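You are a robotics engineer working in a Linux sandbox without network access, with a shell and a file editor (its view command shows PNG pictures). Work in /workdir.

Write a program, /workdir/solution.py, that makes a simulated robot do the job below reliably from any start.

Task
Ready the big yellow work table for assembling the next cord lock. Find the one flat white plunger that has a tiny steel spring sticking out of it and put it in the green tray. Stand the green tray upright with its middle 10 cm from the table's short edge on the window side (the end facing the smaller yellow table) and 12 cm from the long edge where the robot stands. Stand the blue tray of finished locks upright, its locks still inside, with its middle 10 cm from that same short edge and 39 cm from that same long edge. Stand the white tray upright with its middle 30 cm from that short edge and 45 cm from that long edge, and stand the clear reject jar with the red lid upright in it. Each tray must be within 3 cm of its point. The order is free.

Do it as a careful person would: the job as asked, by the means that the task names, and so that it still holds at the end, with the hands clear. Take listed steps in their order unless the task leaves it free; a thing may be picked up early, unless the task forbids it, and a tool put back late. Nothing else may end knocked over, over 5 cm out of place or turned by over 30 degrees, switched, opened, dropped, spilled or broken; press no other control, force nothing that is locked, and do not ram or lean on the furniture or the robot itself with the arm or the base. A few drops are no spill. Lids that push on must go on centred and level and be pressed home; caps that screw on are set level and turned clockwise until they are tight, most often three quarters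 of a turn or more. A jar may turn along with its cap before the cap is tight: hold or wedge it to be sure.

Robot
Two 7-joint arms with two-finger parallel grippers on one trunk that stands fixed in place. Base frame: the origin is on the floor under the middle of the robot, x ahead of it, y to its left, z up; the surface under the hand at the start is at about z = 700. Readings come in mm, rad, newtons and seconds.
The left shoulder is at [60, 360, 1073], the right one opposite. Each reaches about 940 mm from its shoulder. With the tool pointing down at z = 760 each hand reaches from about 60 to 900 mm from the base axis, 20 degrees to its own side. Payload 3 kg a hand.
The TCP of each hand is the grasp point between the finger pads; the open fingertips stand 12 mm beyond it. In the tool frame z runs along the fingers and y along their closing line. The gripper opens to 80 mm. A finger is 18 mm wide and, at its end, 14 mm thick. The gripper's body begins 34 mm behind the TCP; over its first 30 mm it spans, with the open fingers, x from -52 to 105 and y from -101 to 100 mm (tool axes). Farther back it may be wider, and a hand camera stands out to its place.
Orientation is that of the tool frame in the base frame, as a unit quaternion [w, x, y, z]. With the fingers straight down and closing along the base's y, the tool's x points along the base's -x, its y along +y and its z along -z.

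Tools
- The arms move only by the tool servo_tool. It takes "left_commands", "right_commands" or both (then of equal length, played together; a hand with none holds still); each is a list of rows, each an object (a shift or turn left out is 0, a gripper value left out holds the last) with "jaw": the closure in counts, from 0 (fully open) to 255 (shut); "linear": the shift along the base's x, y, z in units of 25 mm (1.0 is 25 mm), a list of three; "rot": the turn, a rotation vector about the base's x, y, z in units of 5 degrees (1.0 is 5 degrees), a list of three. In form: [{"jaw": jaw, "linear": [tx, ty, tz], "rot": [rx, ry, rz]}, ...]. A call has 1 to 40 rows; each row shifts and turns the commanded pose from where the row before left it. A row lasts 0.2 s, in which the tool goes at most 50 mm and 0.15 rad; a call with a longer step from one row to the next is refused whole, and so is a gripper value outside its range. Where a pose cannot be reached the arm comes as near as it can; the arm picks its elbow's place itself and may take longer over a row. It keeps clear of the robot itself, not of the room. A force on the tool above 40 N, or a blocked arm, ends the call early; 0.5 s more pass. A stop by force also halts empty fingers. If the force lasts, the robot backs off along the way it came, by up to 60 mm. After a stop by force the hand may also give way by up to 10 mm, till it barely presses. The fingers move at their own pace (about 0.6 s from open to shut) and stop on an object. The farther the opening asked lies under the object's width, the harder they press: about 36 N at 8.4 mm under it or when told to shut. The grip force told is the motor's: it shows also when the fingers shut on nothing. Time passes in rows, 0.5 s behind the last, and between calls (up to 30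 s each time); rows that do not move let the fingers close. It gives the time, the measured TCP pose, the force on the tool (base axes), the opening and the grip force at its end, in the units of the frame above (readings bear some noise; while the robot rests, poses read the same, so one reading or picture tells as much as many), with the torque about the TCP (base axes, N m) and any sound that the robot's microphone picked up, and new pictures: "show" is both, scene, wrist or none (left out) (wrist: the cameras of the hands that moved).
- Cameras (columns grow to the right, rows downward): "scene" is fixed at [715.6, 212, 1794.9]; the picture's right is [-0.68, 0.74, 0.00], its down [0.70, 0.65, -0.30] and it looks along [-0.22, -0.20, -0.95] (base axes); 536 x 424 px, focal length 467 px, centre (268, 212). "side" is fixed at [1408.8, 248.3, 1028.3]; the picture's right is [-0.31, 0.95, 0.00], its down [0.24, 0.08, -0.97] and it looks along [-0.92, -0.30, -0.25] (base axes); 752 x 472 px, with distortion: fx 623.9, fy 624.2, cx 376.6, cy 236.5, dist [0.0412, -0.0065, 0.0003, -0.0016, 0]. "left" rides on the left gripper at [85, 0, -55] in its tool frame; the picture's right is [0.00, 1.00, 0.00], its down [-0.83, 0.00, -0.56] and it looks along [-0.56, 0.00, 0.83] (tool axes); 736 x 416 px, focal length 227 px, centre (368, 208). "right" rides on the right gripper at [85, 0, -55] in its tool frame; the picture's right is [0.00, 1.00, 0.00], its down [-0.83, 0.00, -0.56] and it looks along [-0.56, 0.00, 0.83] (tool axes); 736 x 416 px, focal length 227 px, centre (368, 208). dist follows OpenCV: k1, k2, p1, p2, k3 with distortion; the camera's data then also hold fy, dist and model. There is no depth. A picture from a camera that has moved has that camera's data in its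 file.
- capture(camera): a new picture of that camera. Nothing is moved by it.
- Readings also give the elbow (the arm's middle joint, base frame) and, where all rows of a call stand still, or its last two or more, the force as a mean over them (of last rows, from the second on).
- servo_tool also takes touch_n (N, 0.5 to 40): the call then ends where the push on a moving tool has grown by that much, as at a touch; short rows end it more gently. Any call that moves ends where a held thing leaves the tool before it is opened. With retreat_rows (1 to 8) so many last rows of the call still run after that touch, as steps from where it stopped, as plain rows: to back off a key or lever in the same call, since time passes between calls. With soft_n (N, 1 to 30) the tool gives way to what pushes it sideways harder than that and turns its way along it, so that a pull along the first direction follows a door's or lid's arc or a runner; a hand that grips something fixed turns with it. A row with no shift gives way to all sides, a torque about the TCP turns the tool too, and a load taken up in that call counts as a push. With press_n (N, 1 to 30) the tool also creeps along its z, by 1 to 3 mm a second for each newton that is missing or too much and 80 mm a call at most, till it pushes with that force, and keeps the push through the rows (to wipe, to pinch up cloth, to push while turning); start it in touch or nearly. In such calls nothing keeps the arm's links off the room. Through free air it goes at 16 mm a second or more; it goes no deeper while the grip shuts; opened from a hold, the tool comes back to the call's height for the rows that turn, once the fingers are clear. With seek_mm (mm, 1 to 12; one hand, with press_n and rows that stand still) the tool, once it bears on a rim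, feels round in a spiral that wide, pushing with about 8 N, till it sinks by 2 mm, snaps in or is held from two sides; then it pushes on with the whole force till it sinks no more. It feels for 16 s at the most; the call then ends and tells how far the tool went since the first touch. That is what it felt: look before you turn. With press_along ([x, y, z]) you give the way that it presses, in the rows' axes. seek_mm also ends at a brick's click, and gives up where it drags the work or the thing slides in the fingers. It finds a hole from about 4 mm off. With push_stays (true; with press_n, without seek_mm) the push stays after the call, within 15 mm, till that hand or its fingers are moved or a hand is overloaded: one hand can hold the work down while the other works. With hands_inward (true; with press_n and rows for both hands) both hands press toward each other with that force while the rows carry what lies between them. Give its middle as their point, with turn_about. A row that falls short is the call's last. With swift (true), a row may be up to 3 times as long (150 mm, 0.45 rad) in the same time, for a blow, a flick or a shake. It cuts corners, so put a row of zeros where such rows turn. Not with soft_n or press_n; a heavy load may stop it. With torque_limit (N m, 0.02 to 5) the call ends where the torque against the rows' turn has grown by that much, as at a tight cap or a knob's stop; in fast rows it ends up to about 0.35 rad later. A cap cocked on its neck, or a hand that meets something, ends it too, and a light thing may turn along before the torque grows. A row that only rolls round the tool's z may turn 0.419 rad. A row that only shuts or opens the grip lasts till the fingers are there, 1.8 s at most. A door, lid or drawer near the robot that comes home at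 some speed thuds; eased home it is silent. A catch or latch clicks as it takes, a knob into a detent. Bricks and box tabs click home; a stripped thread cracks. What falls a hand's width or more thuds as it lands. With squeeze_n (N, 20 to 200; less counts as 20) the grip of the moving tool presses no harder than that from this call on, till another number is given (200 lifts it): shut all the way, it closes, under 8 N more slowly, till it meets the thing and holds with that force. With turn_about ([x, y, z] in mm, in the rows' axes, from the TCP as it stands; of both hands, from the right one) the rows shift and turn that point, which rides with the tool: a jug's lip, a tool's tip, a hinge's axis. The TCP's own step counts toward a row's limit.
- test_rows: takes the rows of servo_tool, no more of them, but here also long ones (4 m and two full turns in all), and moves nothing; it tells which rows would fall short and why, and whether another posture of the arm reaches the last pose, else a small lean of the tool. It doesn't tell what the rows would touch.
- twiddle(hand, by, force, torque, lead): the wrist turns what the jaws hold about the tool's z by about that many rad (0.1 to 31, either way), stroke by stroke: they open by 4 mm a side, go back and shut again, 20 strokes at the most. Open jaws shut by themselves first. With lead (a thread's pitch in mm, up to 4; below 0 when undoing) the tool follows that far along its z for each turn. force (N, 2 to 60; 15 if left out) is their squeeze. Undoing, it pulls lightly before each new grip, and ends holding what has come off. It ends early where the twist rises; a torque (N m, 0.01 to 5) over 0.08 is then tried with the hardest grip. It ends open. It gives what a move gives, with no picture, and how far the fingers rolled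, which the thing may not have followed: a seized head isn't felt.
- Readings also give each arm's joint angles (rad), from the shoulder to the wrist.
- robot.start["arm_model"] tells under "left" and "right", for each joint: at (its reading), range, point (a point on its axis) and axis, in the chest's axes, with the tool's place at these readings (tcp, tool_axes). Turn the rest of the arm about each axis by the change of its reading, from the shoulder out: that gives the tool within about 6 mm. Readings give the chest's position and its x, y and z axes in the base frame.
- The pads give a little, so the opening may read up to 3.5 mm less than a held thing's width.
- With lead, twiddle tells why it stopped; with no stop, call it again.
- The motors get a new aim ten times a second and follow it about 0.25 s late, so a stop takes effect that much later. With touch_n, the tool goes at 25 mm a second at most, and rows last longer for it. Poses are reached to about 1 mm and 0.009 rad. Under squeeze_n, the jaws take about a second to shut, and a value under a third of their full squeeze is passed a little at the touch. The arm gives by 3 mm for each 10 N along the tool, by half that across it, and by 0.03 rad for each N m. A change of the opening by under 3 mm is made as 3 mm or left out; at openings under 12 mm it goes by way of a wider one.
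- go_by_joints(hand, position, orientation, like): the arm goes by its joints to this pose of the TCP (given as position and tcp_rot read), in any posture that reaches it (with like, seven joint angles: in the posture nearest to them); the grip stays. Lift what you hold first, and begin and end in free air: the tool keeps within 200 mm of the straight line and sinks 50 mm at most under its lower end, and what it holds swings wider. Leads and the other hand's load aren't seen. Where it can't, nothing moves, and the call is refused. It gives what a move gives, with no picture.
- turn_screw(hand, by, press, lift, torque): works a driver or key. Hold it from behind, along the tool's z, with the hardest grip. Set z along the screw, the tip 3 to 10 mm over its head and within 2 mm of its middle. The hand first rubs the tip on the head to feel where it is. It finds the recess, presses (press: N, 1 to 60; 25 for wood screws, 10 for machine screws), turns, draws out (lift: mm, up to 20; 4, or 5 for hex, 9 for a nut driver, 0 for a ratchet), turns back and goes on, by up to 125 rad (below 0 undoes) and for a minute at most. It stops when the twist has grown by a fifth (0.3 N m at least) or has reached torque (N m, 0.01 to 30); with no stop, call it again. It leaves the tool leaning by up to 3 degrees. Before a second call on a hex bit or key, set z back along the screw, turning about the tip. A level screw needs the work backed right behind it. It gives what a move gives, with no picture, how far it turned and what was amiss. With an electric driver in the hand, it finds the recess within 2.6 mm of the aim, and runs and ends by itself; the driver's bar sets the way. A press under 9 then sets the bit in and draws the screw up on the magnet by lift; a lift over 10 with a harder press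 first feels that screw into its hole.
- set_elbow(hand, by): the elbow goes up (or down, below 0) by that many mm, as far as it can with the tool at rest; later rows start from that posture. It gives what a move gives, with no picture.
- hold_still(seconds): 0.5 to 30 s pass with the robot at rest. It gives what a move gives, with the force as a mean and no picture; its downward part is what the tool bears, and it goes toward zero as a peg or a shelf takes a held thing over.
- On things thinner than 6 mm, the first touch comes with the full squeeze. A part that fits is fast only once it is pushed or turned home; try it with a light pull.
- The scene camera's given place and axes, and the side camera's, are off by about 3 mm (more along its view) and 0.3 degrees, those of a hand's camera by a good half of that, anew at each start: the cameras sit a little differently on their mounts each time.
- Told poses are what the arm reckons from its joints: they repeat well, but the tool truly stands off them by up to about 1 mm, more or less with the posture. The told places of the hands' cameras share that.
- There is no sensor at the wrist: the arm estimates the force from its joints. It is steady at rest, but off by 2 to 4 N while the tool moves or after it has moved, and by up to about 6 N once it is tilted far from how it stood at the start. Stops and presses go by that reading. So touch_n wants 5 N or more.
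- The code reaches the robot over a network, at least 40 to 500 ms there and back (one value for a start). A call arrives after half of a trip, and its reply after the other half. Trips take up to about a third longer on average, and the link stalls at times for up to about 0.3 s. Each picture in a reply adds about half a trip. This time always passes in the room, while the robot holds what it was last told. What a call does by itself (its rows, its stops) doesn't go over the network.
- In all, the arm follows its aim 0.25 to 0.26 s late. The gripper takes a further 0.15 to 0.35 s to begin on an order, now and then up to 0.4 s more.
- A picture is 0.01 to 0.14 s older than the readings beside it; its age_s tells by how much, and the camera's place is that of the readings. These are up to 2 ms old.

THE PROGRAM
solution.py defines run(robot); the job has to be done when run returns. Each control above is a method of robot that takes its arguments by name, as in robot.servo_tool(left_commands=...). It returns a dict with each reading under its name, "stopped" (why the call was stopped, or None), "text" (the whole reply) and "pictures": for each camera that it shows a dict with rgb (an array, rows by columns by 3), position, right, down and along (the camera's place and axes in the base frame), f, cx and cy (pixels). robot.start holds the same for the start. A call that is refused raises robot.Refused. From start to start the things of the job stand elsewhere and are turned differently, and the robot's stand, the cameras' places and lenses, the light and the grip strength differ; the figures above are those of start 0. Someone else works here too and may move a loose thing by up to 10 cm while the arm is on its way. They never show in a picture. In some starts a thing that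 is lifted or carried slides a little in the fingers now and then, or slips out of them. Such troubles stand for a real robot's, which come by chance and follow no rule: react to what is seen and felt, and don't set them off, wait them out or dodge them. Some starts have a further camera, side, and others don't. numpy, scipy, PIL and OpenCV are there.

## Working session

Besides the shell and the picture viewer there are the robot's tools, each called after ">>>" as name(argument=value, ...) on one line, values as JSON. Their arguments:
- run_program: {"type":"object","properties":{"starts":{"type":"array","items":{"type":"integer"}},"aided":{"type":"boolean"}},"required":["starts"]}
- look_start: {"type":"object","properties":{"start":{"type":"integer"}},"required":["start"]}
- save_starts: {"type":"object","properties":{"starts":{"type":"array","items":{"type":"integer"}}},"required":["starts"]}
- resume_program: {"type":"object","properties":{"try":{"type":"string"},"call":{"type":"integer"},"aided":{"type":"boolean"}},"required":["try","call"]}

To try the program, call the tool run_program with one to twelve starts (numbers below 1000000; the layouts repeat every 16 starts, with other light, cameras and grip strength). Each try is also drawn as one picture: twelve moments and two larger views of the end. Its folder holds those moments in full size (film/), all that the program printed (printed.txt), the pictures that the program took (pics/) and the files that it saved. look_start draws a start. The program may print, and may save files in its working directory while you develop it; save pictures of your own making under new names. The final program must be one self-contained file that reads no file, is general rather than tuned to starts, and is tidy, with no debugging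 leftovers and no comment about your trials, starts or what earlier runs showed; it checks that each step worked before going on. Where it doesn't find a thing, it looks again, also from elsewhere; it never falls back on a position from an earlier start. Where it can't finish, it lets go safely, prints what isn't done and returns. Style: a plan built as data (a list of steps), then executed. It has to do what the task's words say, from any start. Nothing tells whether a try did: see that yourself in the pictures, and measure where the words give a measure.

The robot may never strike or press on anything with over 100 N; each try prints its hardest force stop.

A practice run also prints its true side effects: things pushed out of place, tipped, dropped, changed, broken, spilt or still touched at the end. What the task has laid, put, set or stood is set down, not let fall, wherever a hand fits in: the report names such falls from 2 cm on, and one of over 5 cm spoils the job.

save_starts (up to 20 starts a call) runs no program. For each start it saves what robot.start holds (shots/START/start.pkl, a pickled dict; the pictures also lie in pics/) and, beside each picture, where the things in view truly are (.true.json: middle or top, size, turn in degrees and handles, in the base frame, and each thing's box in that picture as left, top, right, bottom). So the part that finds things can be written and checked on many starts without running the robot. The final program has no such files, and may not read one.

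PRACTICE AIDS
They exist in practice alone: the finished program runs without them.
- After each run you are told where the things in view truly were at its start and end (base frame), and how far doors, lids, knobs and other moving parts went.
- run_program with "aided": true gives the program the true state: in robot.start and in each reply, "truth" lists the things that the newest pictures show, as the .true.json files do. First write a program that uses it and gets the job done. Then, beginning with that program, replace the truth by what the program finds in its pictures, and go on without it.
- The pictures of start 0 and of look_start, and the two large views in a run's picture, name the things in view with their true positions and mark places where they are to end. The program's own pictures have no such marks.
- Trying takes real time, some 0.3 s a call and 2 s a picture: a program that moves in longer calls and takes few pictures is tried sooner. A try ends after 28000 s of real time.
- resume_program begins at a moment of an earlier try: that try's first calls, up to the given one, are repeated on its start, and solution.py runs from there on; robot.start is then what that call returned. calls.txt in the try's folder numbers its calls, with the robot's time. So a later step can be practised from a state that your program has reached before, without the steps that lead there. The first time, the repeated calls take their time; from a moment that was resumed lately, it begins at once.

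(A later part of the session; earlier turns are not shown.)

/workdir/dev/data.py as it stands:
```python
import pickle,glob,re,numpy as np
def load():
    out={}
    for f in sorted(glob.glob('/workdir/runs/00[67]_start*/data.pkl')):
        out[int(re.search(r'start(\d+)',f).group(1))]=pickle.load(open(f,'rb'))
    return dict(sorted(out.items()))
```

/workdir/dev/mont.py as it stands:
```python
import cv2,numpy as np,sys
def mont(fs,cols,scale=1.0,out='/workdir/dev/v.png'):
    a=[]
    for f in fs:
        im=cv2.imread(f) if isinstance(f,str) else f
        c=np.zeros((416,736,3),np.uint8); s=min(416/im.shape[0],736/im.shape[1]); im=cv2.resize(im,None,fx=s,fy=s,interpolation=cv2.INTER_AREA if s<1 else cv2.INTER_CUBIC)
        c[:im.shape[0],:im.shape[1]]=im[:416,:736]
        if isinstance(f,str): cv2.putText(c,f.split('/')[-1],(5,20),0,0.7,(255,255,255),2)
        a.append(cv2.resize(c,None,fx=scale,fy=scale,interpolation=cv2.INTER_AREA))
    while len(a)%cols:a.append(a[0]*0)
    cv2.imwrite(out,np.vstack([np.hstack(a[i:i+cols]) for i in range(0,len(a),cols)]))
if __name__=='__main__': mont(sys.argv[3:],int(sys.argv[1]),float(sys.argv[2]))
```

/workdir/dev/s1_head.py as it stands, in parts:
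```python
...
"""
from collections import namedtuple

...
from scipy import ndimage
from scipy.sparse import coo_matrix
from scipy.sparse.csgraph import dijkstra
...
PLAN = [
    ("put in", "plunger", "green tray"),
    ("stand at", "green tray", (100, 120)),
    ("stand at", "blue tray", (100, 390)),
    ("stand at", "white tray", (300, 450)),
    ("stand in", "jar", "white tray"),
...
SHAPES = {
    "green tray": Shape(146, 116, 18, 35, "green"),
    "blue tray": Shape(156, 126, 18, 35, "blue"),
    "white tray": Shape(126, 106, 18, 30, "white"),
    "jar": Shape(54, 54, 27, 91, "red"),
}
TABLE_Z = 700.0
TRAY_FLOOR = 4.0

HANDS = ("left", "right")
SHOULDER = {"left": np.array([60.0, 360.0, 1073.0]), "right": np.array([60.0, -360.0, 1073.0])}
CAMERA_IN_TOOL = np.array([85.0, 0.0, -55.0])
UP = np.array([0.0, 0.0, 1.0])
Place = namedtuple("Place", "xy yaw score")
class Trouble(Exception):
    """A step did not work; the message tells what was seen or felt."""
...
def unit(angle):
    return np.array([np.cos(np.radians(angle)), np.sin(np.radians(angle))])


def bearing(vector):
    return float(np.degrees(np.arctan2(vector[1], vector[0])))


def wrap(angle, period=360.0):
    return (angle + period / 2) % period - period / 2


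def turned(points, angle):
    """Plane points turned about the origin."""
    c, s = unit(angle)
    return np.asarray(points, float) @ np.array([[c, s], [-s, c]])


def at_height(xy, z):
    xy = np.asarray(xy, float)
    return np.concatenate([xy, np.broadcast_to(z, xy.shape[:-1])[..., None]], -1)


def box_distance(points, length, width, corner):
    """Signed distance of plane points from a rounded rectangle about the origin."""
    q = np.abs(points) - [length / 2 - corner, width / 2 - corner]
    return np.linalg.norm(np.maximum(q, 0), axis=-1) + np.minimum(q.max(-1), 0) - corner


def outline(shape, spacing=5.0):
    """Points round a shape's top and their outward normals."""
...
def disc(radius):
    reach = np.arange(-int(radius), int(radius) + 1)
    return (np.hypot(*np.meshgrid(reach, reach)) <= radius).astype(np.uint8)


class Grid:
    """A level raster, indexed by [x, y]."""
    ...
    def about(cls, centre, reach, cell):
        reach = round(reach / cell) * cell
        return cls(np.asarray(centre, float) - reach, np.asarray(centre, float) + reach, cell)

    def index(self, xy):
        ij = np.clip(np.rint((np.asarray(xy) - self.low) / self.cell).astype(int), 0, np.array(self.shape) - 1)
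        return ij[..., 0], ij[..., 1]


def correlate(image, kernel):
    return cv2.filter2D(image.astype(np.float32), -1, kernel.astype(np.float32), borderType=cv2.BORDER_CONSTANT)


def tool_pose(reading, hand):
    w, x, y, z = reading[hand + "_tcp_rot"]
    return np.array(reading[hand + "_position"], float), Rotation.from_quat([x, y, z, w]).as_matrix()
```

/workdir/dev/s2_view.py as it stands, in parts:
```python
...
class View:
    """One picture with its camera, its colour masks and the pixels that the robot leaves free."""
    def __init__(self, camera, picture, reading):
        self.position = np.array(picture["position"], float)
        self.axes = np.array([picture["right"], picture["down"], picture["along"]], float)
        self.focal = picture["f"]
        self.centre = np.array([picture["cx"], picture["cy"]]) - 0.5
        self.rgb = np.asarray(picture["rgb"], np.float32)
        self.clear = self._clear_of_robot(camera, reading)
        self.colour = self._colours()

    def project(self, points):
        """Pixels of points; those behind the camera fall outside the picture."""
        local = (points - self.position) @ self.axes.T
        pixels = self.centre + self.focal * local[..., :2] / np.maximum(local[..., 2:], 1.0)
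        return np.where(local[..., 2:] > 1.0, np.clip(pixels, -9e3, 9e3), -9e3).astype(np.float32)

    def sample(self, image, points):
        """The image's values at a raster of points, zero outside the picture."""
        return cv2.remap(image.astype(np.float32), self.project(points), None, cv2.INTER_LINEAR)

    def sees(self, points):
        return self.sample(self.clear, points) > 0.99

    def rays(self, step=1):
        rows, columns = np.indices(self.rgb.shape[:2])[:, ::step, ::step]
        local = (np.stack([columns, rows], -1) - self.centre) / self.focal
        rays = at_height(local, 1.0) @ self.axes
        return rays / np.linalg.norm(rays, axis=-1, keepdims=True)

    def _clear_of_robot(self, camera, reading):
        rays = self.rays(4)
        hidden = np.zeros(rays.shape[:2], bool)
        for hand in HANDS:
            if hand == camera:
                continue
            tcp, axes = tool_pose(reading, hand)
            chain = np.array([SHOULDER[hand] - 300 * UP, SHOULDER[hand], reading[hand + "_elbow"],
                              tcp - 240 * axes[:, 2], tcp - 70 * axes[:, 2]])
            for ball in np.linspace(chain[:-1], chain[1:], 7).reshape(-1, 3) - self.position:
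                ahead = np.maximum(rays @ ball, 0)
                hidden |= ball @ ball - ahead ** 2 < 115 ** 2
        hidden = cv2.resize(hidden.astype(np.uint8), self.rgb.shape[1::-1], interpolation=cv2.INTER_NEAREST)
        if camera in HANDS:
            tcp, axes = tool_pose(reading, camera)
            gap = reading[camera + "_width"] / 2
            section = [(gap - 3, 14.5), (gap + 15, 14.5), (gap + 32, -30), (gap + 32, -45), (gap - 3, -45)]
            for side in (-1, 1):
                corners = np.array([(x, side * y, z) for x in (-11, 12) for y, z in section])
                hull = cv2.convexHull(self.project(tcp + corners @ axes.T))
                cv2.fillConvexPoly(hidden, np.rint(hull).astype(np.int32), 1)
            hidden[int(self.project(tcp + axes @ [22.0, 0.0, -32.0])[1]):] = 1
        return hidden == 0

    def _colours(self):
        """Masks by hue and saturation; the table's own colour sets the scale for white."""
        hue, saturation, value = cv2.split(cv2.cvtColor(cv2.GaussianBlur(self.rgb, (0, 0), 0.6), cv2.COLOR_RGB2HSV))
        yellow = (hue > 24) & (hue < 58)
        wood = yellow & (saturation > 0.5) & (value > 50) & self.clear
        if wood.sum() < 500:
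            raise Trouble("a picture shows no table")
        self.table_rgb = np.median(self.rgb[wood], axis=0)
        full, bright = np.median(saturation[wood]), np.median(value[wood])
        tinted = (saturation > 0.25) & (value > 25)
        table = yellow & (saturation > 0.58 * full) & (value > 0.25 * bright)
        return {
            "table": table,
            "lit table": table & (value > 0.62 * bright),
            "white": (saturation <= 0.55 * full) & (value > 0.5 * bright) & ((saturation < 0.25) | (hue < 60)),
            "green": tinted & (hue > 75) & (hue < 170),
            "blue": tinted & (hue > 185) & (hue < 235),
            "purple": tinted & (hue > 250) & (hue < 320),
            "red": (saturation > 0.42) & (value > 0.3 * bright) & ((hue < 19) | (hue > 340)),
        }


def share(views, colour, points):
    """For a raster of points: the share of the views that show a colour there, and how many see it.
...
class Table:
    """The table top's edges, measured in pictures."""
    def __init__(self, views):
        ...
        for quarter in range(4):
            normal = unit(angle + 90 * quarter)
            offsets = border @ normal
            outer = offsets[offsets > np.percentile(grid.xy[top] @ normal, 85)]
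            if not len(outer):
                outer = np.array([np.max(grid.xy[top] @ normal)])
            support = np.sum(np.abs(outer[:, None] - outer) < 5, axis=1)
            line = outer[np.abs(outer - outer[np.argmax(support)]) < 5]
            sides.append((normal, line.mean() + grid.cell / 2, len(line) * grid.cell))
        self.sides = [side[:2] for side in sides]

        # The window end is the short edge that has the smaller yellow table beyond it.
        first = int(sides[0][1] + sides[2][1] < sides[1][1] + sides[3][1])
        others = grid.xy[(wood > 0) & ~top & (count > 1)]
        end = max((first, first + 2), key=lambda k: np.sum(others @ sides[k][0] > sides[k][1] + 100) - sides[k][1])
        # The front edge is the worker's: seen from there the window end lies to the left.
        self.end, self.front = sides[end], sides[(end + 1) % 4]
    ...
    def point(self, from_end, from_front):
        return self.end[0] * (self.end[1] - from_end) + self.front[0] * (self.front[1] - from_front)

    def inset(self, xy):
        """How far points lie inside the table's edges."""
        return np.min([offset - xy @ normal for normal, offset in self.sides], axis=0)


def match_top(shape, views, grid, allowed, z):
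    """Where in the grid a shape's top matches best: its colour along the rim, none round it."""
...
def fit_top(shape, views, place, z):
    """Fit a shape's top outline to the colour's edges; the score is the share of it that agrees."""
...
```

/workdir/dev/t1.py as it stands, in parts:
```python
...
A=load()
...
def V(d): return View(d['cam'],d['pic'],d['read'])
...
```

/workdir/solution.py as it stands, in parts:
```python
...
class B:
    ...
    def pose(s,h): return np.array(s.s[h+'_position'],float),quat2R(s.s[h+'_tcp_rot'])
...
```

View /workdir/dev/v.png

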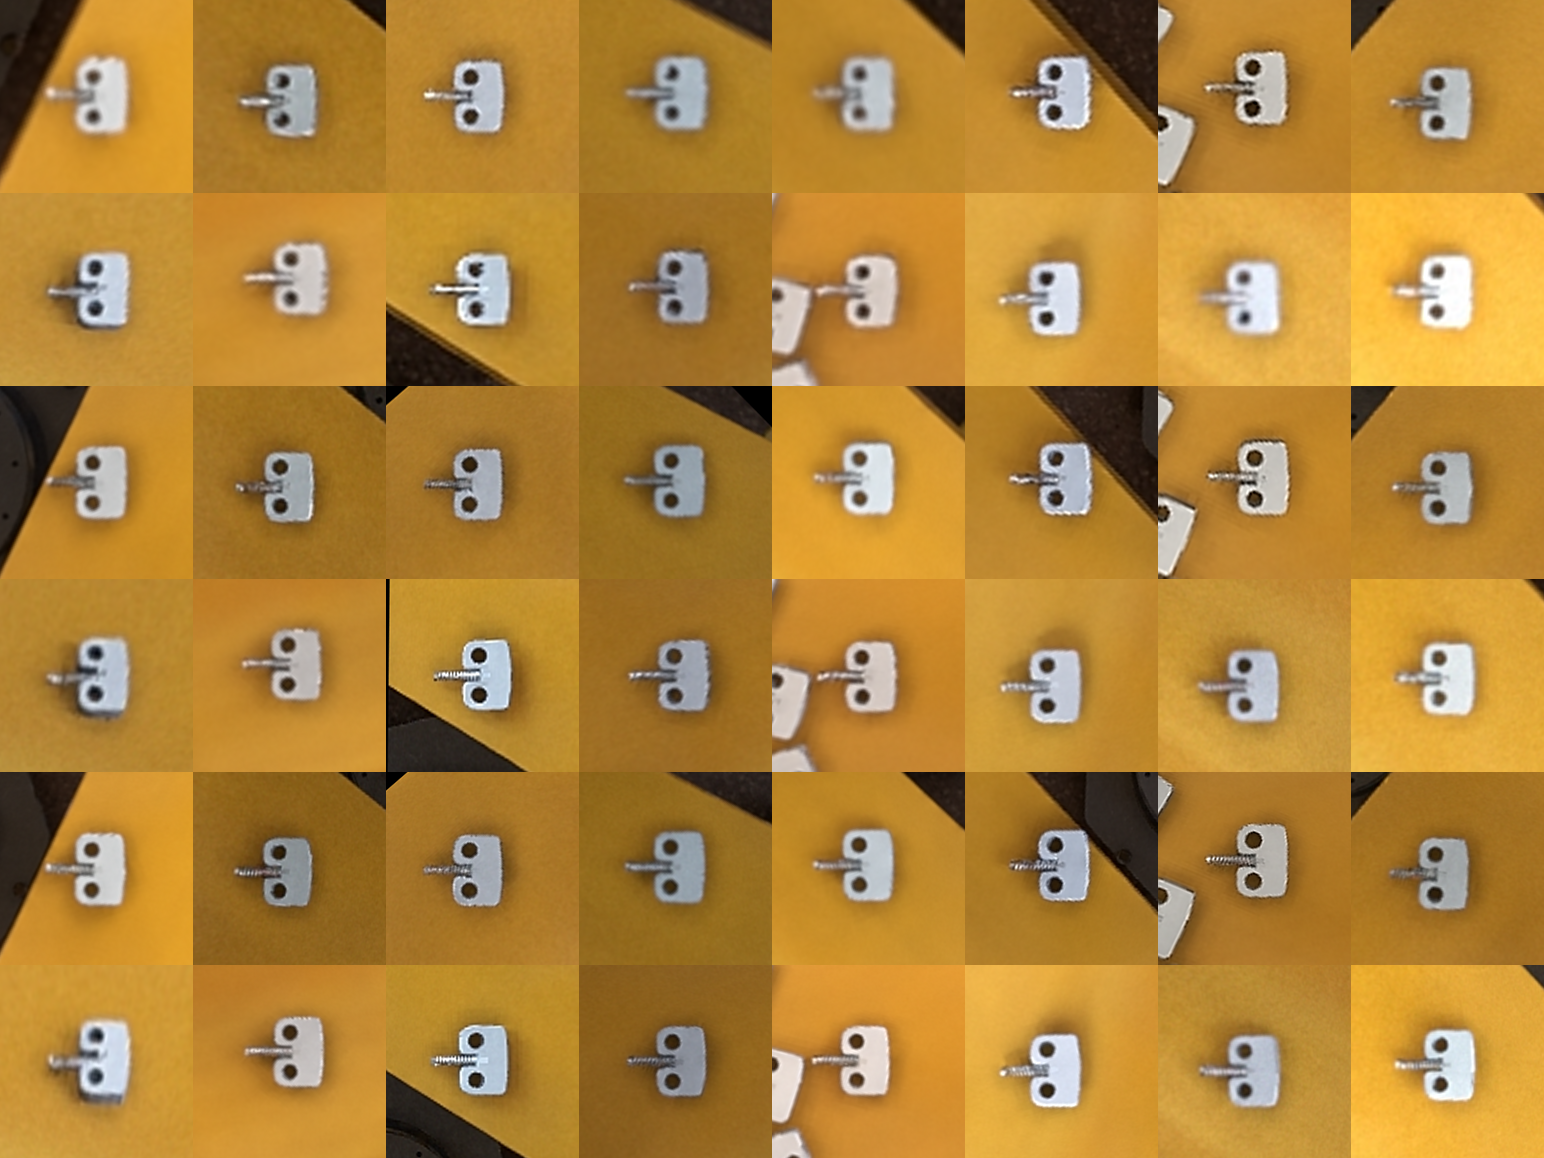

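```bash
cd /workdir/dev
cat > s3_plunger.py <<'E'
def plunger_face(points):
    """How white a plunger's top is at points of its own frame: x along it, the spring toward -y."""
    x, y = np.abs(points[..., 0]), points[..., 1]
    body = box_distance(points - [0, 1], 18.2, 12.2, 2.5)
    holes = 2.0 - np.hypot(x - 5, y + 1)
    slot = np.minimum(1.5 - x, -y)
    face = np.clip(0.5 - np.maximum(body, holes), 0, 1)
    return face * (1 - 0.5 * np.clip(0.5 + slot, 0, 1))


def spring_plungers(view, table):
    """The plungers in a close view, best first; the score tells how plainly a spring sticks out."""
    z = TABLE_Z + 3.5
    height = view.position[2] - z
    # Blue beyond the table's own share of it marks white plastic and steel, in light or shade.
    pale = view.rgb[..., 2] - view.rgb[..., 0] * view.table_rgb[2] / view.table_rgb[0]
    grid = Grid.about(view.position[:2] + view.axes[2, :2] * 0.7 * height, 1.3 * height, 0.7)
    flat = view.sample(pale, at_height(grid.xy, z))
    usable = view.sees(at_height(grid.xy, z)) & (table.inset(grid.xy) > -10)
    usable = cv2.erode(usable.astype(np.uint8), disc(11 / grid.cell)) > 0

    patch = Grid.about((0, 0), 11, grid.cell).xy
    window = np.linalg.norm(patch, axis=-1) < 11
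    mean = correlate(flat, window / window.sum())
    spread = np.sqrt(np.maximum(correlate(flat ** 2, window / window.sum()) - mean ** 2, 15 ** 2))
    match, yaws = np.zeros(grid.shape), np.zeros(grid.shape)
    for yaw in range(0, 360, 10):
        face = plunger_face(turned(patch, -yaw))
        face = window * (face - face[window].mean()) / face[window].std() / window.sum()
        score = correlate(flat, face) / spread
        yaws[score > match] = yaw
        match = np.maximum(match, score)
    peaks = usable & (match > 0.6) & (match == ndimage.maximum_filter(match, 11))

    patch = Grid.about((0, 0), 11, 0.5).xy
    window = box_distance(patch - [0, 1], 22, 16, 4) < 0
    face = plunger_face(patch)[window]
    stub = Grid((-4, -11.5), (4, -8), 0.5).xy

    def paleness(points, pose):
        return view.sample(pale, at_height(pose[:2] + turned(points, pose[2]), z))

    def misfit(pose):
        return -np.corrcoef(paleness(patch, pose)[window], face)[0, 1]

    found = []
    for xy, yaw in zip(grid.xy[peaks], yaws[peaks]):
        start = np.append(xy, yaw)
        simplex = np.vstack([start, start + np.diag([0.7, 0.7, 5.0])])
        fit = minimize(misfit, start, method="Nelder-Mead", options={"initial_simplex": simplex, "maxfev": 60})
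        white = np.median(paleness(patch, fit.x)[window][face > 0.9])
        across = paleness(stub, fit.x) / max(white, 1.0)
        ridge = across[6:11].max(0) - np.maximum(across[:3].min(0), across[-3:].min(0))
        if -fit.fun > 0.75:
            found.append(Place(fit.x[:2], fit.x[2], float(np.percentile(ridge, 20))))
    return sorted(found, key=lambda place: -place.score)


E
sed -i 's/^from scipy.sparse import coo_matrix/from scipy.optimize import minimize\nfrom scipy.sparse import coo_matrix/' s1_head.py
cat s1_head.py s2_view.py s3_plunger.py > lib.py; cat > t4.py <<'E'
from t1 import *
PL='cord lock plunger with a spring on it'
ims=[]
for n,a in A.items():
    T=Table([V(d) for d in a['D'] if d['tag']=='park']); out=f'{n}'
    for tag in('p200','p150','p120'):
        tr=a['truth'][PL]; v=V([d for d in a['D'] if d['tag']==tag][0]); t0=time.time()
        F=spring_plungers(v,T)
        good=[f for f in F if np.linalg.norm(f.xy-tr['centre'][:2])<6]; bad=[f for f in F if np.linalg.norm(f.xy-tr['centre'][:2])>=6]
        out+=f' | {len(F):2d} '+(f'{good[0].score:.2f} e{np.round(good[0].xy-tr["centre"][:2],1)} a{wrap(good[0].yaw-tr["yaw"]):.0f}' if good else 'MISS')+(f' bad {bad[0].score:.2f}' if bad else '')
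        if bad and bad[0].score>0.12:
            g=Grid.about((0,0),24,0.25); P=at_height(turned(g.xy,bad[0].yaw)+bad[0].xy,703.5)
            ims.append(cv2.remap(v.rgb,v.project(P),None,cv2.INTER_CUBIC).clip(0,255).astype(np.uint8)[...,::-1])
    print(out,f'{time.time()-t0:.1f}s')
if ims:
    while len(ims)%8: ims.append(ims[0]*0)
    cv2.imwrite('v.png',np.vstack([np.hstack(ims[i:i+8]) for i in range(0,len(ims),8)]))
E
python3 t4.py
```

```text
96 | 10 0.53 e[0.3 0.2] a-0 bad 0.28 | 10 0.33 e[0.2 0.1] a-0 bad 0.39 |  3 0.59 e[ 0.  -0.3] a-0 bad -0.28 0.4s
97 | 17 0.89 e[1.2 0.3] a0 bad 0.46 | 14 0.35 e[ 1.6 -0.2] a0 bad 0.67 |  4 0.83 e[ 1.6 -0.6] a-0 bad 0.00 0.5s
98 | 21 0.68 e[-1.9  0.3] a0 bad 0.55 | 15 0.60 e[-2.2 -0.1] a-0 bad 0.69 |  8 0.67 e[-2.3 -0.1] a-0 bad 0.70 0.5s
99 |  2 0.66 e[-0.9 -0. ] a-0 bad -0.10 |  1 0.56 e[-0.4 -0.2] a0 |  1 0.83 e[-0.3 -0.2] a-0 0.3s
100 |  5 0.47 e[ 0.3 -1.3] a-0 bad -0.07 |  6 0.48 e[-0.  -1.4] a0 bad -0.06 |  2 0.69 e[ 0.1 -1.4] a1 bad -0.29 0.3s
101 | 14 0.70 e[-0.4 -0.9] a-0 bad 0.54 | 11 0.78 e[-0.6 -0.7] a0 bad 0.53 |  5 0.59 e[-0.2 -0.8] a0 bad 0.58 0.5s
102 | 22 0.51 e[-1.9  1.1] a-0 bad 0.57 | 20 0.61 e[-0.7  1.4] a0 bad 0.57 | 17 0.66 e[-1.7  1.3] a-0 bad 0.43 0.7s
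103 | 18 0.50 e[ 0.  -2.2] a-1 bad 0.48 | 15 0.50 e[-0.  -1.8] a-0 bad 0.58 |  5 0.51 e[-0.6 -2.4] a-0 bad 0.05 0.6s
104 |  1 0.50 e[ 0.3 -0.7] a-1 |  1 0.37 e[ 0.5 -0.7] a-1 |  1 0.31 e[ 1.3 -0.7] a-2 0.3s
105 | 19 0.75 e[-2.2  2.2] a1 bad 0.40 | 15 0.70 e[-2.5  1.3] a0 bad 0.58 | 13 0.87 e[-2.   1.7] a-0 bad 0.62 0.6s
106 | 13 0.72 e[-0.4  0.6] a1 bad 0.33 | 13 0.66 e[ 0.1 -0. ] a0 bad 0.49 |  8 0.78 e[-0.1  0.8] a-0 bad 0.58 0.5s
107 | 14 0.58 e[-0.1  1. ] a1 bad 0.36 | 18 0.81 e[0.5 0.9] a1 bad 0.54 | 11 0.69 e[0.2 0.3] a0 bad 0.49 0.6s
108 | 18 0.71 e[ 0.5 -0.5] a-0 bad 0.36 | 18 0.72 e[ 0.2 -0.5] a1 bad 0.50 | 16 0.75 e[-0.8 -1.7] a0 bad 0.65 0.8s
109 | 17 0.52 e[1.6 3.2] a1 bad 0.41 | 14 0.66 e[1.3 3.4] a0 bad 0.50 | 14 0.47 e[1.4 3.1] a0 bad 0.54 0.8s
110 | 17 0.40 e[2.5 0.1] a1 bad 0.28 | 19 0.63 e[2.9 0.4] a0 bad 0.52 | 12 0.69 e[2.7 0.4] a1 bad 0.57 0.7s
111 |  7 0.74 e[ 1.3 -0.5] a-1 bad 0.16 |  5 0.70 e[1.1 0.1] a-0 bad 0.32 |  6 0.69 e[1.  0.3] a-1 bad 0.31 0.6s
```

View /workdir/dev/v.png

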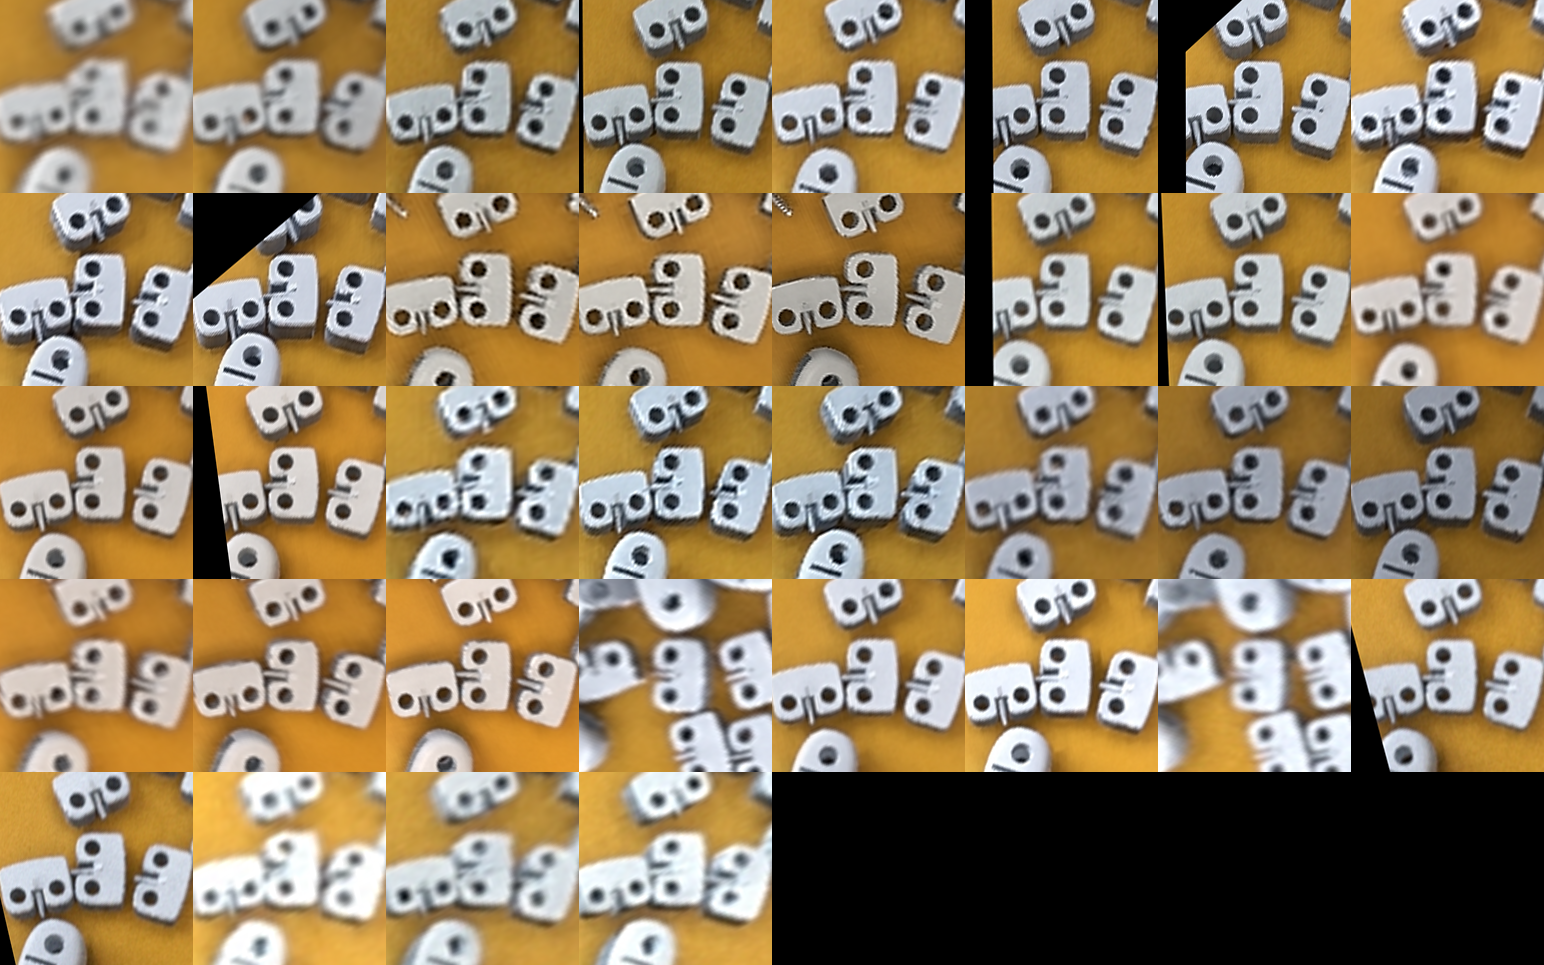

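```bash
cd /workdir; ls dev
```

```text
base.py
data.py
e1.py
e2.py
e3.py
lib.py
list.py
m0.png
m1.png
m2.png
m3.png
mont.py
s1_head.py
s2_view.py
s3_plunger.py
t1.py
t2.py
t3.py
t4.py
v.png
v2.png
```

```bash
cd /workdir/dev; python3 - <<'E'
s=open('s3_plunger.py').read()
s=s.replace("stub = Grid((-4, -11.5), (4, -8), 0.5).xy","stub = Grid((-5, -11.5), (5, -8), 0.5).xy")
s=s.replace("ridge = across[6:11].max(0) - np.maximum(across[:3].min(0), across[-3:].min(0))","flanks = max(across[:5].mean(), across[-5:].mean(), 0.0)\n        ridge = min(np.percentile(across[8:13].max(0), 25), 0.7) - 1.5 * flanks")
s=s.replace("float(np.percentile(ridge, 20))","float(ridge)")
open('s3_plunger.py','w').write(s)
E
cat s1_head.py s2_view.py s3_plunger.py > lib.py; python3 t4.py | sed 's/e\[[^]]*\] a[-0-9]*//g'
```

```text
96 | 10 0.48  bad -0.13 | 10 0.31  bad -0.10 |  3 0.58  bad -0.59 0.4s
97 | 17 0.70  bad -0.01 | 14 0.34  bad 0.09 |  4 0.70  bad -0.02 0.5s
98 | 21 0.67  bad -0.00 | 15 0.57  bad 0.08 |  8 0.65  bad 0.10 0.5s
99 |  2 0.61  bad -0.50 |  1 0.53  |  1 0.70  0.3s
100 |  5 0.46  bad -0.46 |  6 0.45  bad -0.57 |  2 0.66  bad -0.57 0.3s
101 | 14 0.69  bad 0.10 | 11 0.70  bad 0.04 |  5 0.57  bad 0.02 0.4s
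102 | 22 0.50  bad 0.14 | 20 0.60  bad 0.12 | 17 0.66  bad 0.14 0.6s
103 | 18 0.47  bad 0.03 | 15 0.47  bad 0.05 |  5 0.49  bad -0.02 0.4s
104 |  1 0.48  |  1 0.35  |  1 0.25  0.3s
105 | 19 0.61  bad -0.02 | 15 0.64  bad 0.04 | 13 0.66  bad 0.10 0.6s
106 | 13 0.70  bad -0.02 | 13 0.67  bad -0.02 |  8 0.69  bad 0.01 0.5s
107 | 14 0.57  bad -0.04 | 18 0.70  bad -0.01 | 11 0.66  bad 0.02 0.6s
108 | 18 0.64  bad 0.00 | 18 0.66  bad 0.03 | 16 0.68  bad 0.14 0.7s
109 | 17 0.52  bad 0.12 | 14 0.65  bad 0.01 | 14 0.50  bad 0.06 0.7s
110 | 17 0.38  bad 0.01 | 19 0.61  bad 0.03 | 12 0.63  bad 0.17 0.6s
111 |  7 0.70  bad -0.33 |  5 0.67  bad -0.28 |  6 0.65  bad -0.20 0.6s
```

```bash
cd /workdir/dev; python3 - <<'E'
s=open('s3_plunger.py').read()
s=s.replace("flanks = max(across[:5].mean(), across[-5:].mean(), 0.0)","flanks = max(across[:5].mean(), across[-5:].mean(), 0.04) - 0.04")
s=s.replace("0.7) - 1.5 * flanks","0.5) - 2.5 * flanks")
open('s3_plunger.py','w').write(s)
E
cat s1_head.py s2_view.py s3_plunger.py > lib.py; python3 t4.py | sed 's/e\[[^]]*\] a[-0-9]*//g'
cat > t5.py <<'E'
# false hits in every other close view
from t1 import *
PL='cord lock plunger with a spring on it'
worst=[]
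for n,a in A.items():
    T=Table([V(d) for d in a['D'] if d['tag']=='park']); tr=a['truth'][PL]
    for d in a['D']:
        if d['tag'] in('green','blue','white','reject'):
            F=[f for f in spring_plungers(V(d),T) if np.linalg.norm(f.xy-tr['centre'][:2])>8]
            if F: worst.append((round(F[0].score,2),n,d['tag']))
print(sorted(worst)[::-1][:8])
E
python3 t5.py
```

```text
96 | 10 0.50  bad -0.44 | 10 0.35  bad -0.08 |  3 0.50  bad -0.91 0.4s
97 | 17 0.50  bad 0.02 | 14 0.34  bad 0.03 |  4 0.50  bad 0.03 0.5s
98 | 21 0.50  bad 0.03 | 15 0.50  bad 0.03 |  8 0.50  bad -0.02 0.6s
99 |  2 0.50  bad -0.89 |  1 0.50  |  1 0.50  0.3s
100 |  5 0.46  bad -0.86 |  6 0.45  bad -0.92 |  2 0.50  bad -0.91 0.3s
101 | 14 0.50  bad 0.02 | 11 0.50  bad 0.02 |  5 0.50  bad -0.03 0.4s
102 | 22 0.50  bad 0.02 | 20 0.49  bad 0.01 | 17 0.50  bad 0.03 0.6s
103 | 18 0.47  bad 0.02 | 15 0.47  bad 0.02 |  5 0.49  bad 0.03 0.4s
104 |  1 0.50  |  1 0.39  |  1 0.26  0.3s
105 | 19 0.45  bad 0.04 | 15 0.50  bad 0.04 | 13 0.50  bad 0.03 0.5s
106 | 13 0.50  bad 0.02 | 13 0.50  bad 0.01 |  8 0.50  bad -0.21 0.5s
107 | 14 0.50  bad 0.00 | 18 0.50  bad 0.00 | 11 0.50  bad -0.00 0.6s
108 | 18 0.50  bad 0.02 | 18 0.50  bad 0.04 | 16 0.50  bad 0.03 0.7s
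109 | 17 0.50  bad 0.03 | 14 0.50  bad 0.04 | 14 0.50  bad 0.02 0.7s
110 | 17 0.41  bad 0.02 | 19 0.50  bad 0.03 | 12 0.49  bad 0.03 0.6s
111 |  7 0.50  bad -0.51 |  5 0.50  bad -1.03 |  6 0.50  bad -0.91 0.6s
[(0.07, 97, 'blue'), (0.04, 108, 'green'), (0.04, 106, 'green'), (0.03, 103, 'white'), (0.03, 98, 'blue'), (0.02, 111, 'reject'), (0.02, 107, 'green'), (0.02, 101, 'reject')]
```

```bash
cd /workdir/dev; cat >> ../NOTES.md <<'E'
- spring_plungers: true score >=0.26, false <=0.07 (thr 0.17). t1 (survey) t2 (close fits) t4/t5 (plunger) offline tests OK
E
python3 - <<'E'
s=open('s2_view.py').read()
s=s.replace("line.mean() + grid.cell / 2","line.mean()")
s=s.replace('''    def rays(self, step=1):''','''    def hide(self, points):
        """Leave out the part of the picture that a convex body covers."""
        hull = np.rint(cv2.convexHull(self.project(points))).astype(np.int32)
        self.clear = cv2.fillConvexPoly(self.clear.astype(np.uint8), hull, 0) > 0

    def _rays(self, step):''')
a=s.index("    def _clear_of_robot"); b=s.index("    def _colours")
s=s[:a]+'''    def _hide_arm(self, hand, reading):
        tcp, axes = tool_pose(reading, hand)
        chain = np.array([SHOULDER[hand] - 300 * UP, SHOULDER[hand], reading[hand + "_elbow"],
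                          tcp - 240 * axes[:, 2], tcp - 70 * axes[:, 2]])
        balls = np.linspace(chain[:-1], chain[1:], 7).reshape(-1, 3) - self.position
        misses = np.sum(balls ** 2, -1) - np.maximum(self._rays(4) @ balls.T, 0) ** 2
        free = (misses.min(-1) > 115 ** 2).astype(np.uint8)
        self.clear &= cv2.resize(free, self.clear.shape[::-1], interpolation=cv2.INTER_NEAREST) > 0

    def _hide_gripper(self, hand, reading):
        tcp, axes = tool_pose(reading, hand)
        gap = reading[hand + "_width"] / 2
        section = [(gap - 2, 13.5), (gap + 15, 13.5), (gap + 32, -30), (gap + 32, -45), (gap - 2, -45)]
        for side in (-1, 1):
            self.hide(tcp + np.array([(x, side * y, z) for x in (-11, 11) for y, z in section]) @ axes.T)
        self.clear[int(self.project(tcp + axes @ [22.0, 0.0, -32.0])[1]):] = False

'''+s[b:]
s=s.replace('''        self.clear = self._clear_of_robot(camera, reading)
''','''        self.clear = np.ones(self.rgb.shape[:2], bool)
        for hand in HANDS:
            (self._hide_gripper if hand == camera else self._hide_arm)(hand, reading)
''')
s+='''def find(name, views, grid, allowed, raised=0.0):
    """The place of a tray or of the jar within the allowed cells, or None."""
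    shape = SHAPES[name]
    z = TABLE_Z + shape.height + raised
    rough = match_top(shape, views, grid, allowed, z)
    if rough.score < 0.3:
        return None
    place = fit_top(shape, views, rough, z)
    sure = place.score > 0.8 if len(views) == 1 else rough.score > 0.62
    return place if sure else None


def body_points(name, place, margin):
    """Points round the top and the foot of a tray or of the jar."""
    shape = SHAPES[name]
    points, normals = outline(shape, 10.0)
    rim = place.xy + turned(points + normals * (margin + JAR_BULGE * (name == "jar")), place.yaw)
    return np.vstack([at_height(rim, TABLE_Z), at_height(rim, TABLE_Z + shape.height)])


def white_area(view, name, place):
    """How much white lies on a tray's floor, in square mm."""
    length, width = SHAPES[name][:2]
    floor = Grid((10 - length / 2, 10 - width / 2), (length / 2 - 10, width / 2 - 10), 1.0).xy
    points = at_height(place.xy + turned(floor, place.yaw), TABLE_Z + TRAY_FLOOR + 5)
    white = view.sample(view.colour["white"], points) * view.sees(points) > 0.5
    white &= box_distance(floor, length - 20, width - 20, 12) < 0
    return float(cv2.morphologyEx(white.astype(np.uint8), cv2.MORPH_OPEN, disc(1.5)).sum())


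'''
open('s2_view.py','w').write(s)
s=open('s1_head.py').read()
s=s.replace("TRAY_FLOOR = 4.0\n","""TRAY_FLOOR = 4.0
TRAY_LIP = 3.0       # the lip stands out beyond the wall
TRAY_DRAFT = 10.0    # the walls lean outward
JAR_BULGE = 5.0      # the body stands out beyond the lid
""")
open('s1_head.py','w').write(s)
E
cat > s4_plan.py <<'E'
# ---------------------------------------------------------------------------- the arms' reach
# A hand's pose is [x, y, z, yaw, lean x, lean y]. The camera faces along the yaw and the fingers
# close across it; the lean is the way and the angle by which they point off straight down.

YAW_MIDDLE = {"left": -45.0, "right": 45.0}   # middle of the last joint's range, from the arm's bearing
PARKED = {"left": np.array([330.0, 380, 1100, -15, 0, 0]), "right": np.array([330.0, -380, 1100, 15, 0, 0])}
OVER_TABLE = {"left": np.array([560.0, 230, 1100, 0, 0, 0]), "right": np.array([560.0, -230, 1100, 0, 0, 0])}
FREE_Z = TABLE_Z + 160.0                      # above this a hand clears all that it passes


def tool_axes(poses):
    flat = np.reshape(poses, (-1, 6))
    lean = Rotation.from_rotvec(np.radians(flat[:, [5, 4, 3]]) * [1, -1, 0])
    yaw = Rotation.from_rotvec(np.radians(flat[:, 3:4]) * UP)
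    return ((lean * yaw).as_matrix() * [-1, 1, -1]).reshape(np.shape(poses)[:-1] + (3, 3))


def arm_bearing(hand, xy):
    return np.degrees(np.arctan2(xy[..., 1] - SHOULDER[hand][1], xy[..., 0] - SHOULDER[hand][0]))


def wrist_yaw(hand, xy, yaw):
    """The same heading, counted so that it lies in the last joint's range."""
    middle = arm_bearing(hand, xy) + YAW_MIDDLE[hand]
    return middle + wrap(yaw - middle)


def wrist_span(hand, poses):
    """Distance from shoulder to wrist, and the angle of the wrist joint with the elbow up."""
    upper_arm, forearm = 326.6, 392.8
    along = tool_axes(poses)[..., 2]
    to_flange = poses[..., :3] - 207 * along - SHOULDER[hand]
    axial = np.sum(to_flange * along, -1)
    radial = np.linalg.norm(to_flange - axial[..., None] * along, axis=-1) - 88
    span = np.hypot(axial, radial)
    corner = np.arccos(np.clip((forearm ** 2 + span ** 2 - upper_arm ** 2) / (2 * forearm * span), -1, 1))
    return span, 77.9 - np.degrees(np.arctan2(axial, radial) + corner)


def reach_margin(hand, poses):
    """How far poses stay from the arm's limits, about in mm; below zero they are out of reach."""
    span, wrist = wrist_span(hand, poses)
    twist = np.abs(poses[..., 3] - arm_bearing(hand, poses) - YAW_MIDDLE[hand])
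    return np.min([714 - span, span - 218, 3 * (wrist + 30), 2 * (154 - twist)], axis=0)


def along_tool(pose, distance):
    return pose + np.append(distance * tool_axes(pose)[:, 2], np.zeros(3))


def raised(pose, height):
    return pose + [0, 0, height, 0, 0, 0]


def swing(hand, start, end):
    """Poses from one pose to another by way of free air, in an arc round the shoulder."""
    if np.linalg.norm(end[:2] - start[:2]) < 20 and np.abs(end[3:] - start[3:]).max() < 15:
        return end[None]
    corners = np.array([start, raised(start, max(FREE_Z - start[2], 0)), raised(end, max(FREE_Z - end[2], 0)), end])
    corners[:, :2] = np.column_stack([np.linalg.norm(corners[:, :2] - SHOULDER[hand][:2], axis=1),
                                      arm_bearing(hand, corners)])
    poses = np.vstack([np.linspace(corners[k], corners[k + 1], n + 1)[1:] for k, n in enumerate((2, 6, 2))])
    outward = unit(poses[:, 1]).T
    poses[:, :2] = SHOULDER[hand][:2] + poses[:, :1] * outward
    for _ in range(30):
        span = wrist_span(hand, poses[:-1])[0]
        poses[:-1, :2] += 5.0 * ((span < 226) * 1.0 - (span > 716))[:, None] * outward[:-1]
    return poses


def looking_poses(xy, height):
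    """(hand, pose) pairs that show a point of the table from a camera this high, steepest first."""
    for ahead in np.arange(0.22, 1.5, 0.08) * height:
        lean = np.clip(np.degrees(np.arctan2(ahead, height)) - 22, 0, 30)
        for hand in sorted(HANDS, key=lambda hand: np.linalg.norm(xy - SHOULDER[hand][:2])):
            yaw = arm_bearing(hand, xy)
            pose = np.array([*(xy - ahead * unit(yaw)), TABLE_Z + height, yaw, *(lean * unit(yaw))])
            pose[:3] -= tool_axes(pose) @ CAMERA_IN_TOOL
            if reach_margin(hand, pose) > 5:
                yield hand, pose


# ---------------------------------------------------------------------------- grasps and routes

MAP = Grid((-200, -1100), (1400, 1100), 5.0)
HEIGHT_OF = {"small parts": 25.0, "red": 48.0, "purple": 105.0}   # of what is not part of the job
HAND_BODY = np.vstack([at_height(Grid((-40, -105), (40, 105), 10).xy.reshape(-1, 2), -34.0),
                       at_height(Grid((-60, -30), (110, 30), 10).xy.reshape(-1, 2), -42.0)])

# A hold says how the hand stands to the thing's middle, with offset and lean in the hand's heading.
Hold = namedtuple("Hold", "hand offset z lean opening")
Grasp = namedtuple("Grasp", "hold yaw cost")
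Route = namedtuple("Route", "grasp poses arrives cost")
# A goal is reached within `slack` of `xy`, best with the hand's yaw at `yaw` plus whole `period`s.
Goal = namedtuple("Goal", "xy slack yaw period into")


def clutter_heights(views, table):
    """Heights over the table of whatever the views show besides bare table top."""
    wood, count = share(views, "table", at_height(MAP.xy, TABLE_Z + 6))
    on_table = table.inset(MAP.xy) > 8
    covered = ((wood < 0.5) & (count > 0) & on_table).astype(np.uint8)
    heights = HEIGHT_OF["small parts"] * cv2.morphologyEx(covered, cv2.MORPH_OPEN, np.ones((2, 2), np.uint8))
    for colour, level in (("red", 42.0), ("purple", 72.0)):
        labels, number = ndimage.label((share(views, colour, at_height(MAP.xy, TABLE_Z + level))[0] > 0.5) & on_table)
        for label in range(1, number + 1):
            cells = np.argwhere(labels == label)[:, ::-1].astype(np.int32)
            if len(cells) > 40:
                solid = cv2.fillConvexPoly(np.zeros(MAP.shape, np.uint8), cv2.convexHull(cells), 1)
                heights = np.maximum(heights, HEIGHT_OF[colour] * cv2.dilate(solid, disc(level / 35)))
    return heights


def footprint(name, place, points):
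    """Signed distance of plane points from a thing's outline."""
    size = SHAPES[name][:3] if name in SHAPES else (18, 26, 6)
    return box_distance(turned(points - place.xy, -place.yaw), *size) - JAR_BULGE * (name == "jar")


def hand_poses(hold, xy, yaw, lift=0.0):
    """The hand's poses with the held thing's middle at xy."""
    xy = np.asarray(xy, float)
    rest = np.broadcast_to([hold.z + lift, yaw, *turned(hold.lean, yaw)], xy.shape[:-1] + (4,))
    return np.concatenate([xy + turned(hold.offset, yaw), rest], -1)


def hand_points(hold, fingers=True):
    """The hand's underside about the thing's middle, in the hand's heading, as heights over the table."""
    tips = [(x, side * (hold.opening / 2 + y), z) for x in (-9, 0, 9) for side in (-1, 1)
            for y, z in ((0, 12), (7, 12), (14, 12), (24, -12))]
    pose = hand_poses(hold, (0, 0), 0)
    points = np.vstack([HAND_BODY, tips]) if fingers else HAND_BODY
    return pose[:3] - TABLE_Z * UP + points @ tool_axes(pose).T


def lift_needed(heights, points, xy, yaw):
    """How far a body of points must rise at each xy to clear the heights; below zero it is clear."""
    i, j = MAP.index(xy)
    di, dj = np.rint(turned(points[:, :2], yaw) / MAP.cell).astype(int).T
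    under = heights.take((i * MAP.shape[1] + j)[..., None] + di * MAP.shape[1] + dj, mode="clip")
    return np.where(under > 0, under - points[:, 2].astype(np.float32), -50).max(-1)


def tray_grasps(name, place):
    """One finger inside a wall and one outside, leaning as the wall does."""
    shape, depth = SHAPES[name], 6.0
    for hand in HANDS:
        for wall in range(4):
            to_wall = shape[wall % 2] / 2 - TRAY_LIP - 1.5 - depth * np.tan(np.radians(TRAY_DRAFT))
            for side in (-1, 1):
                for pitch, shift in ((0, 0), (15, -20), (-22, 20)):
                    hold = Hold(hand, (shift, -side * to_wall), TABLE_Z + shape.height - depth,
                                (pitch, side * TRAY_DRAFT), 28.0)
                    yaw = wrist_yaw(hand, place.xy, place.yaw + 90 * wall + 90 * side)
                    yield Grasp(hold, yaw, 30.0 * abs(pitch) + 60.0 * (wall % 2 == 0))


def jar_grasps(place, raised_by):
    """Across the body below the lid, as low as the hand's palm allows."""
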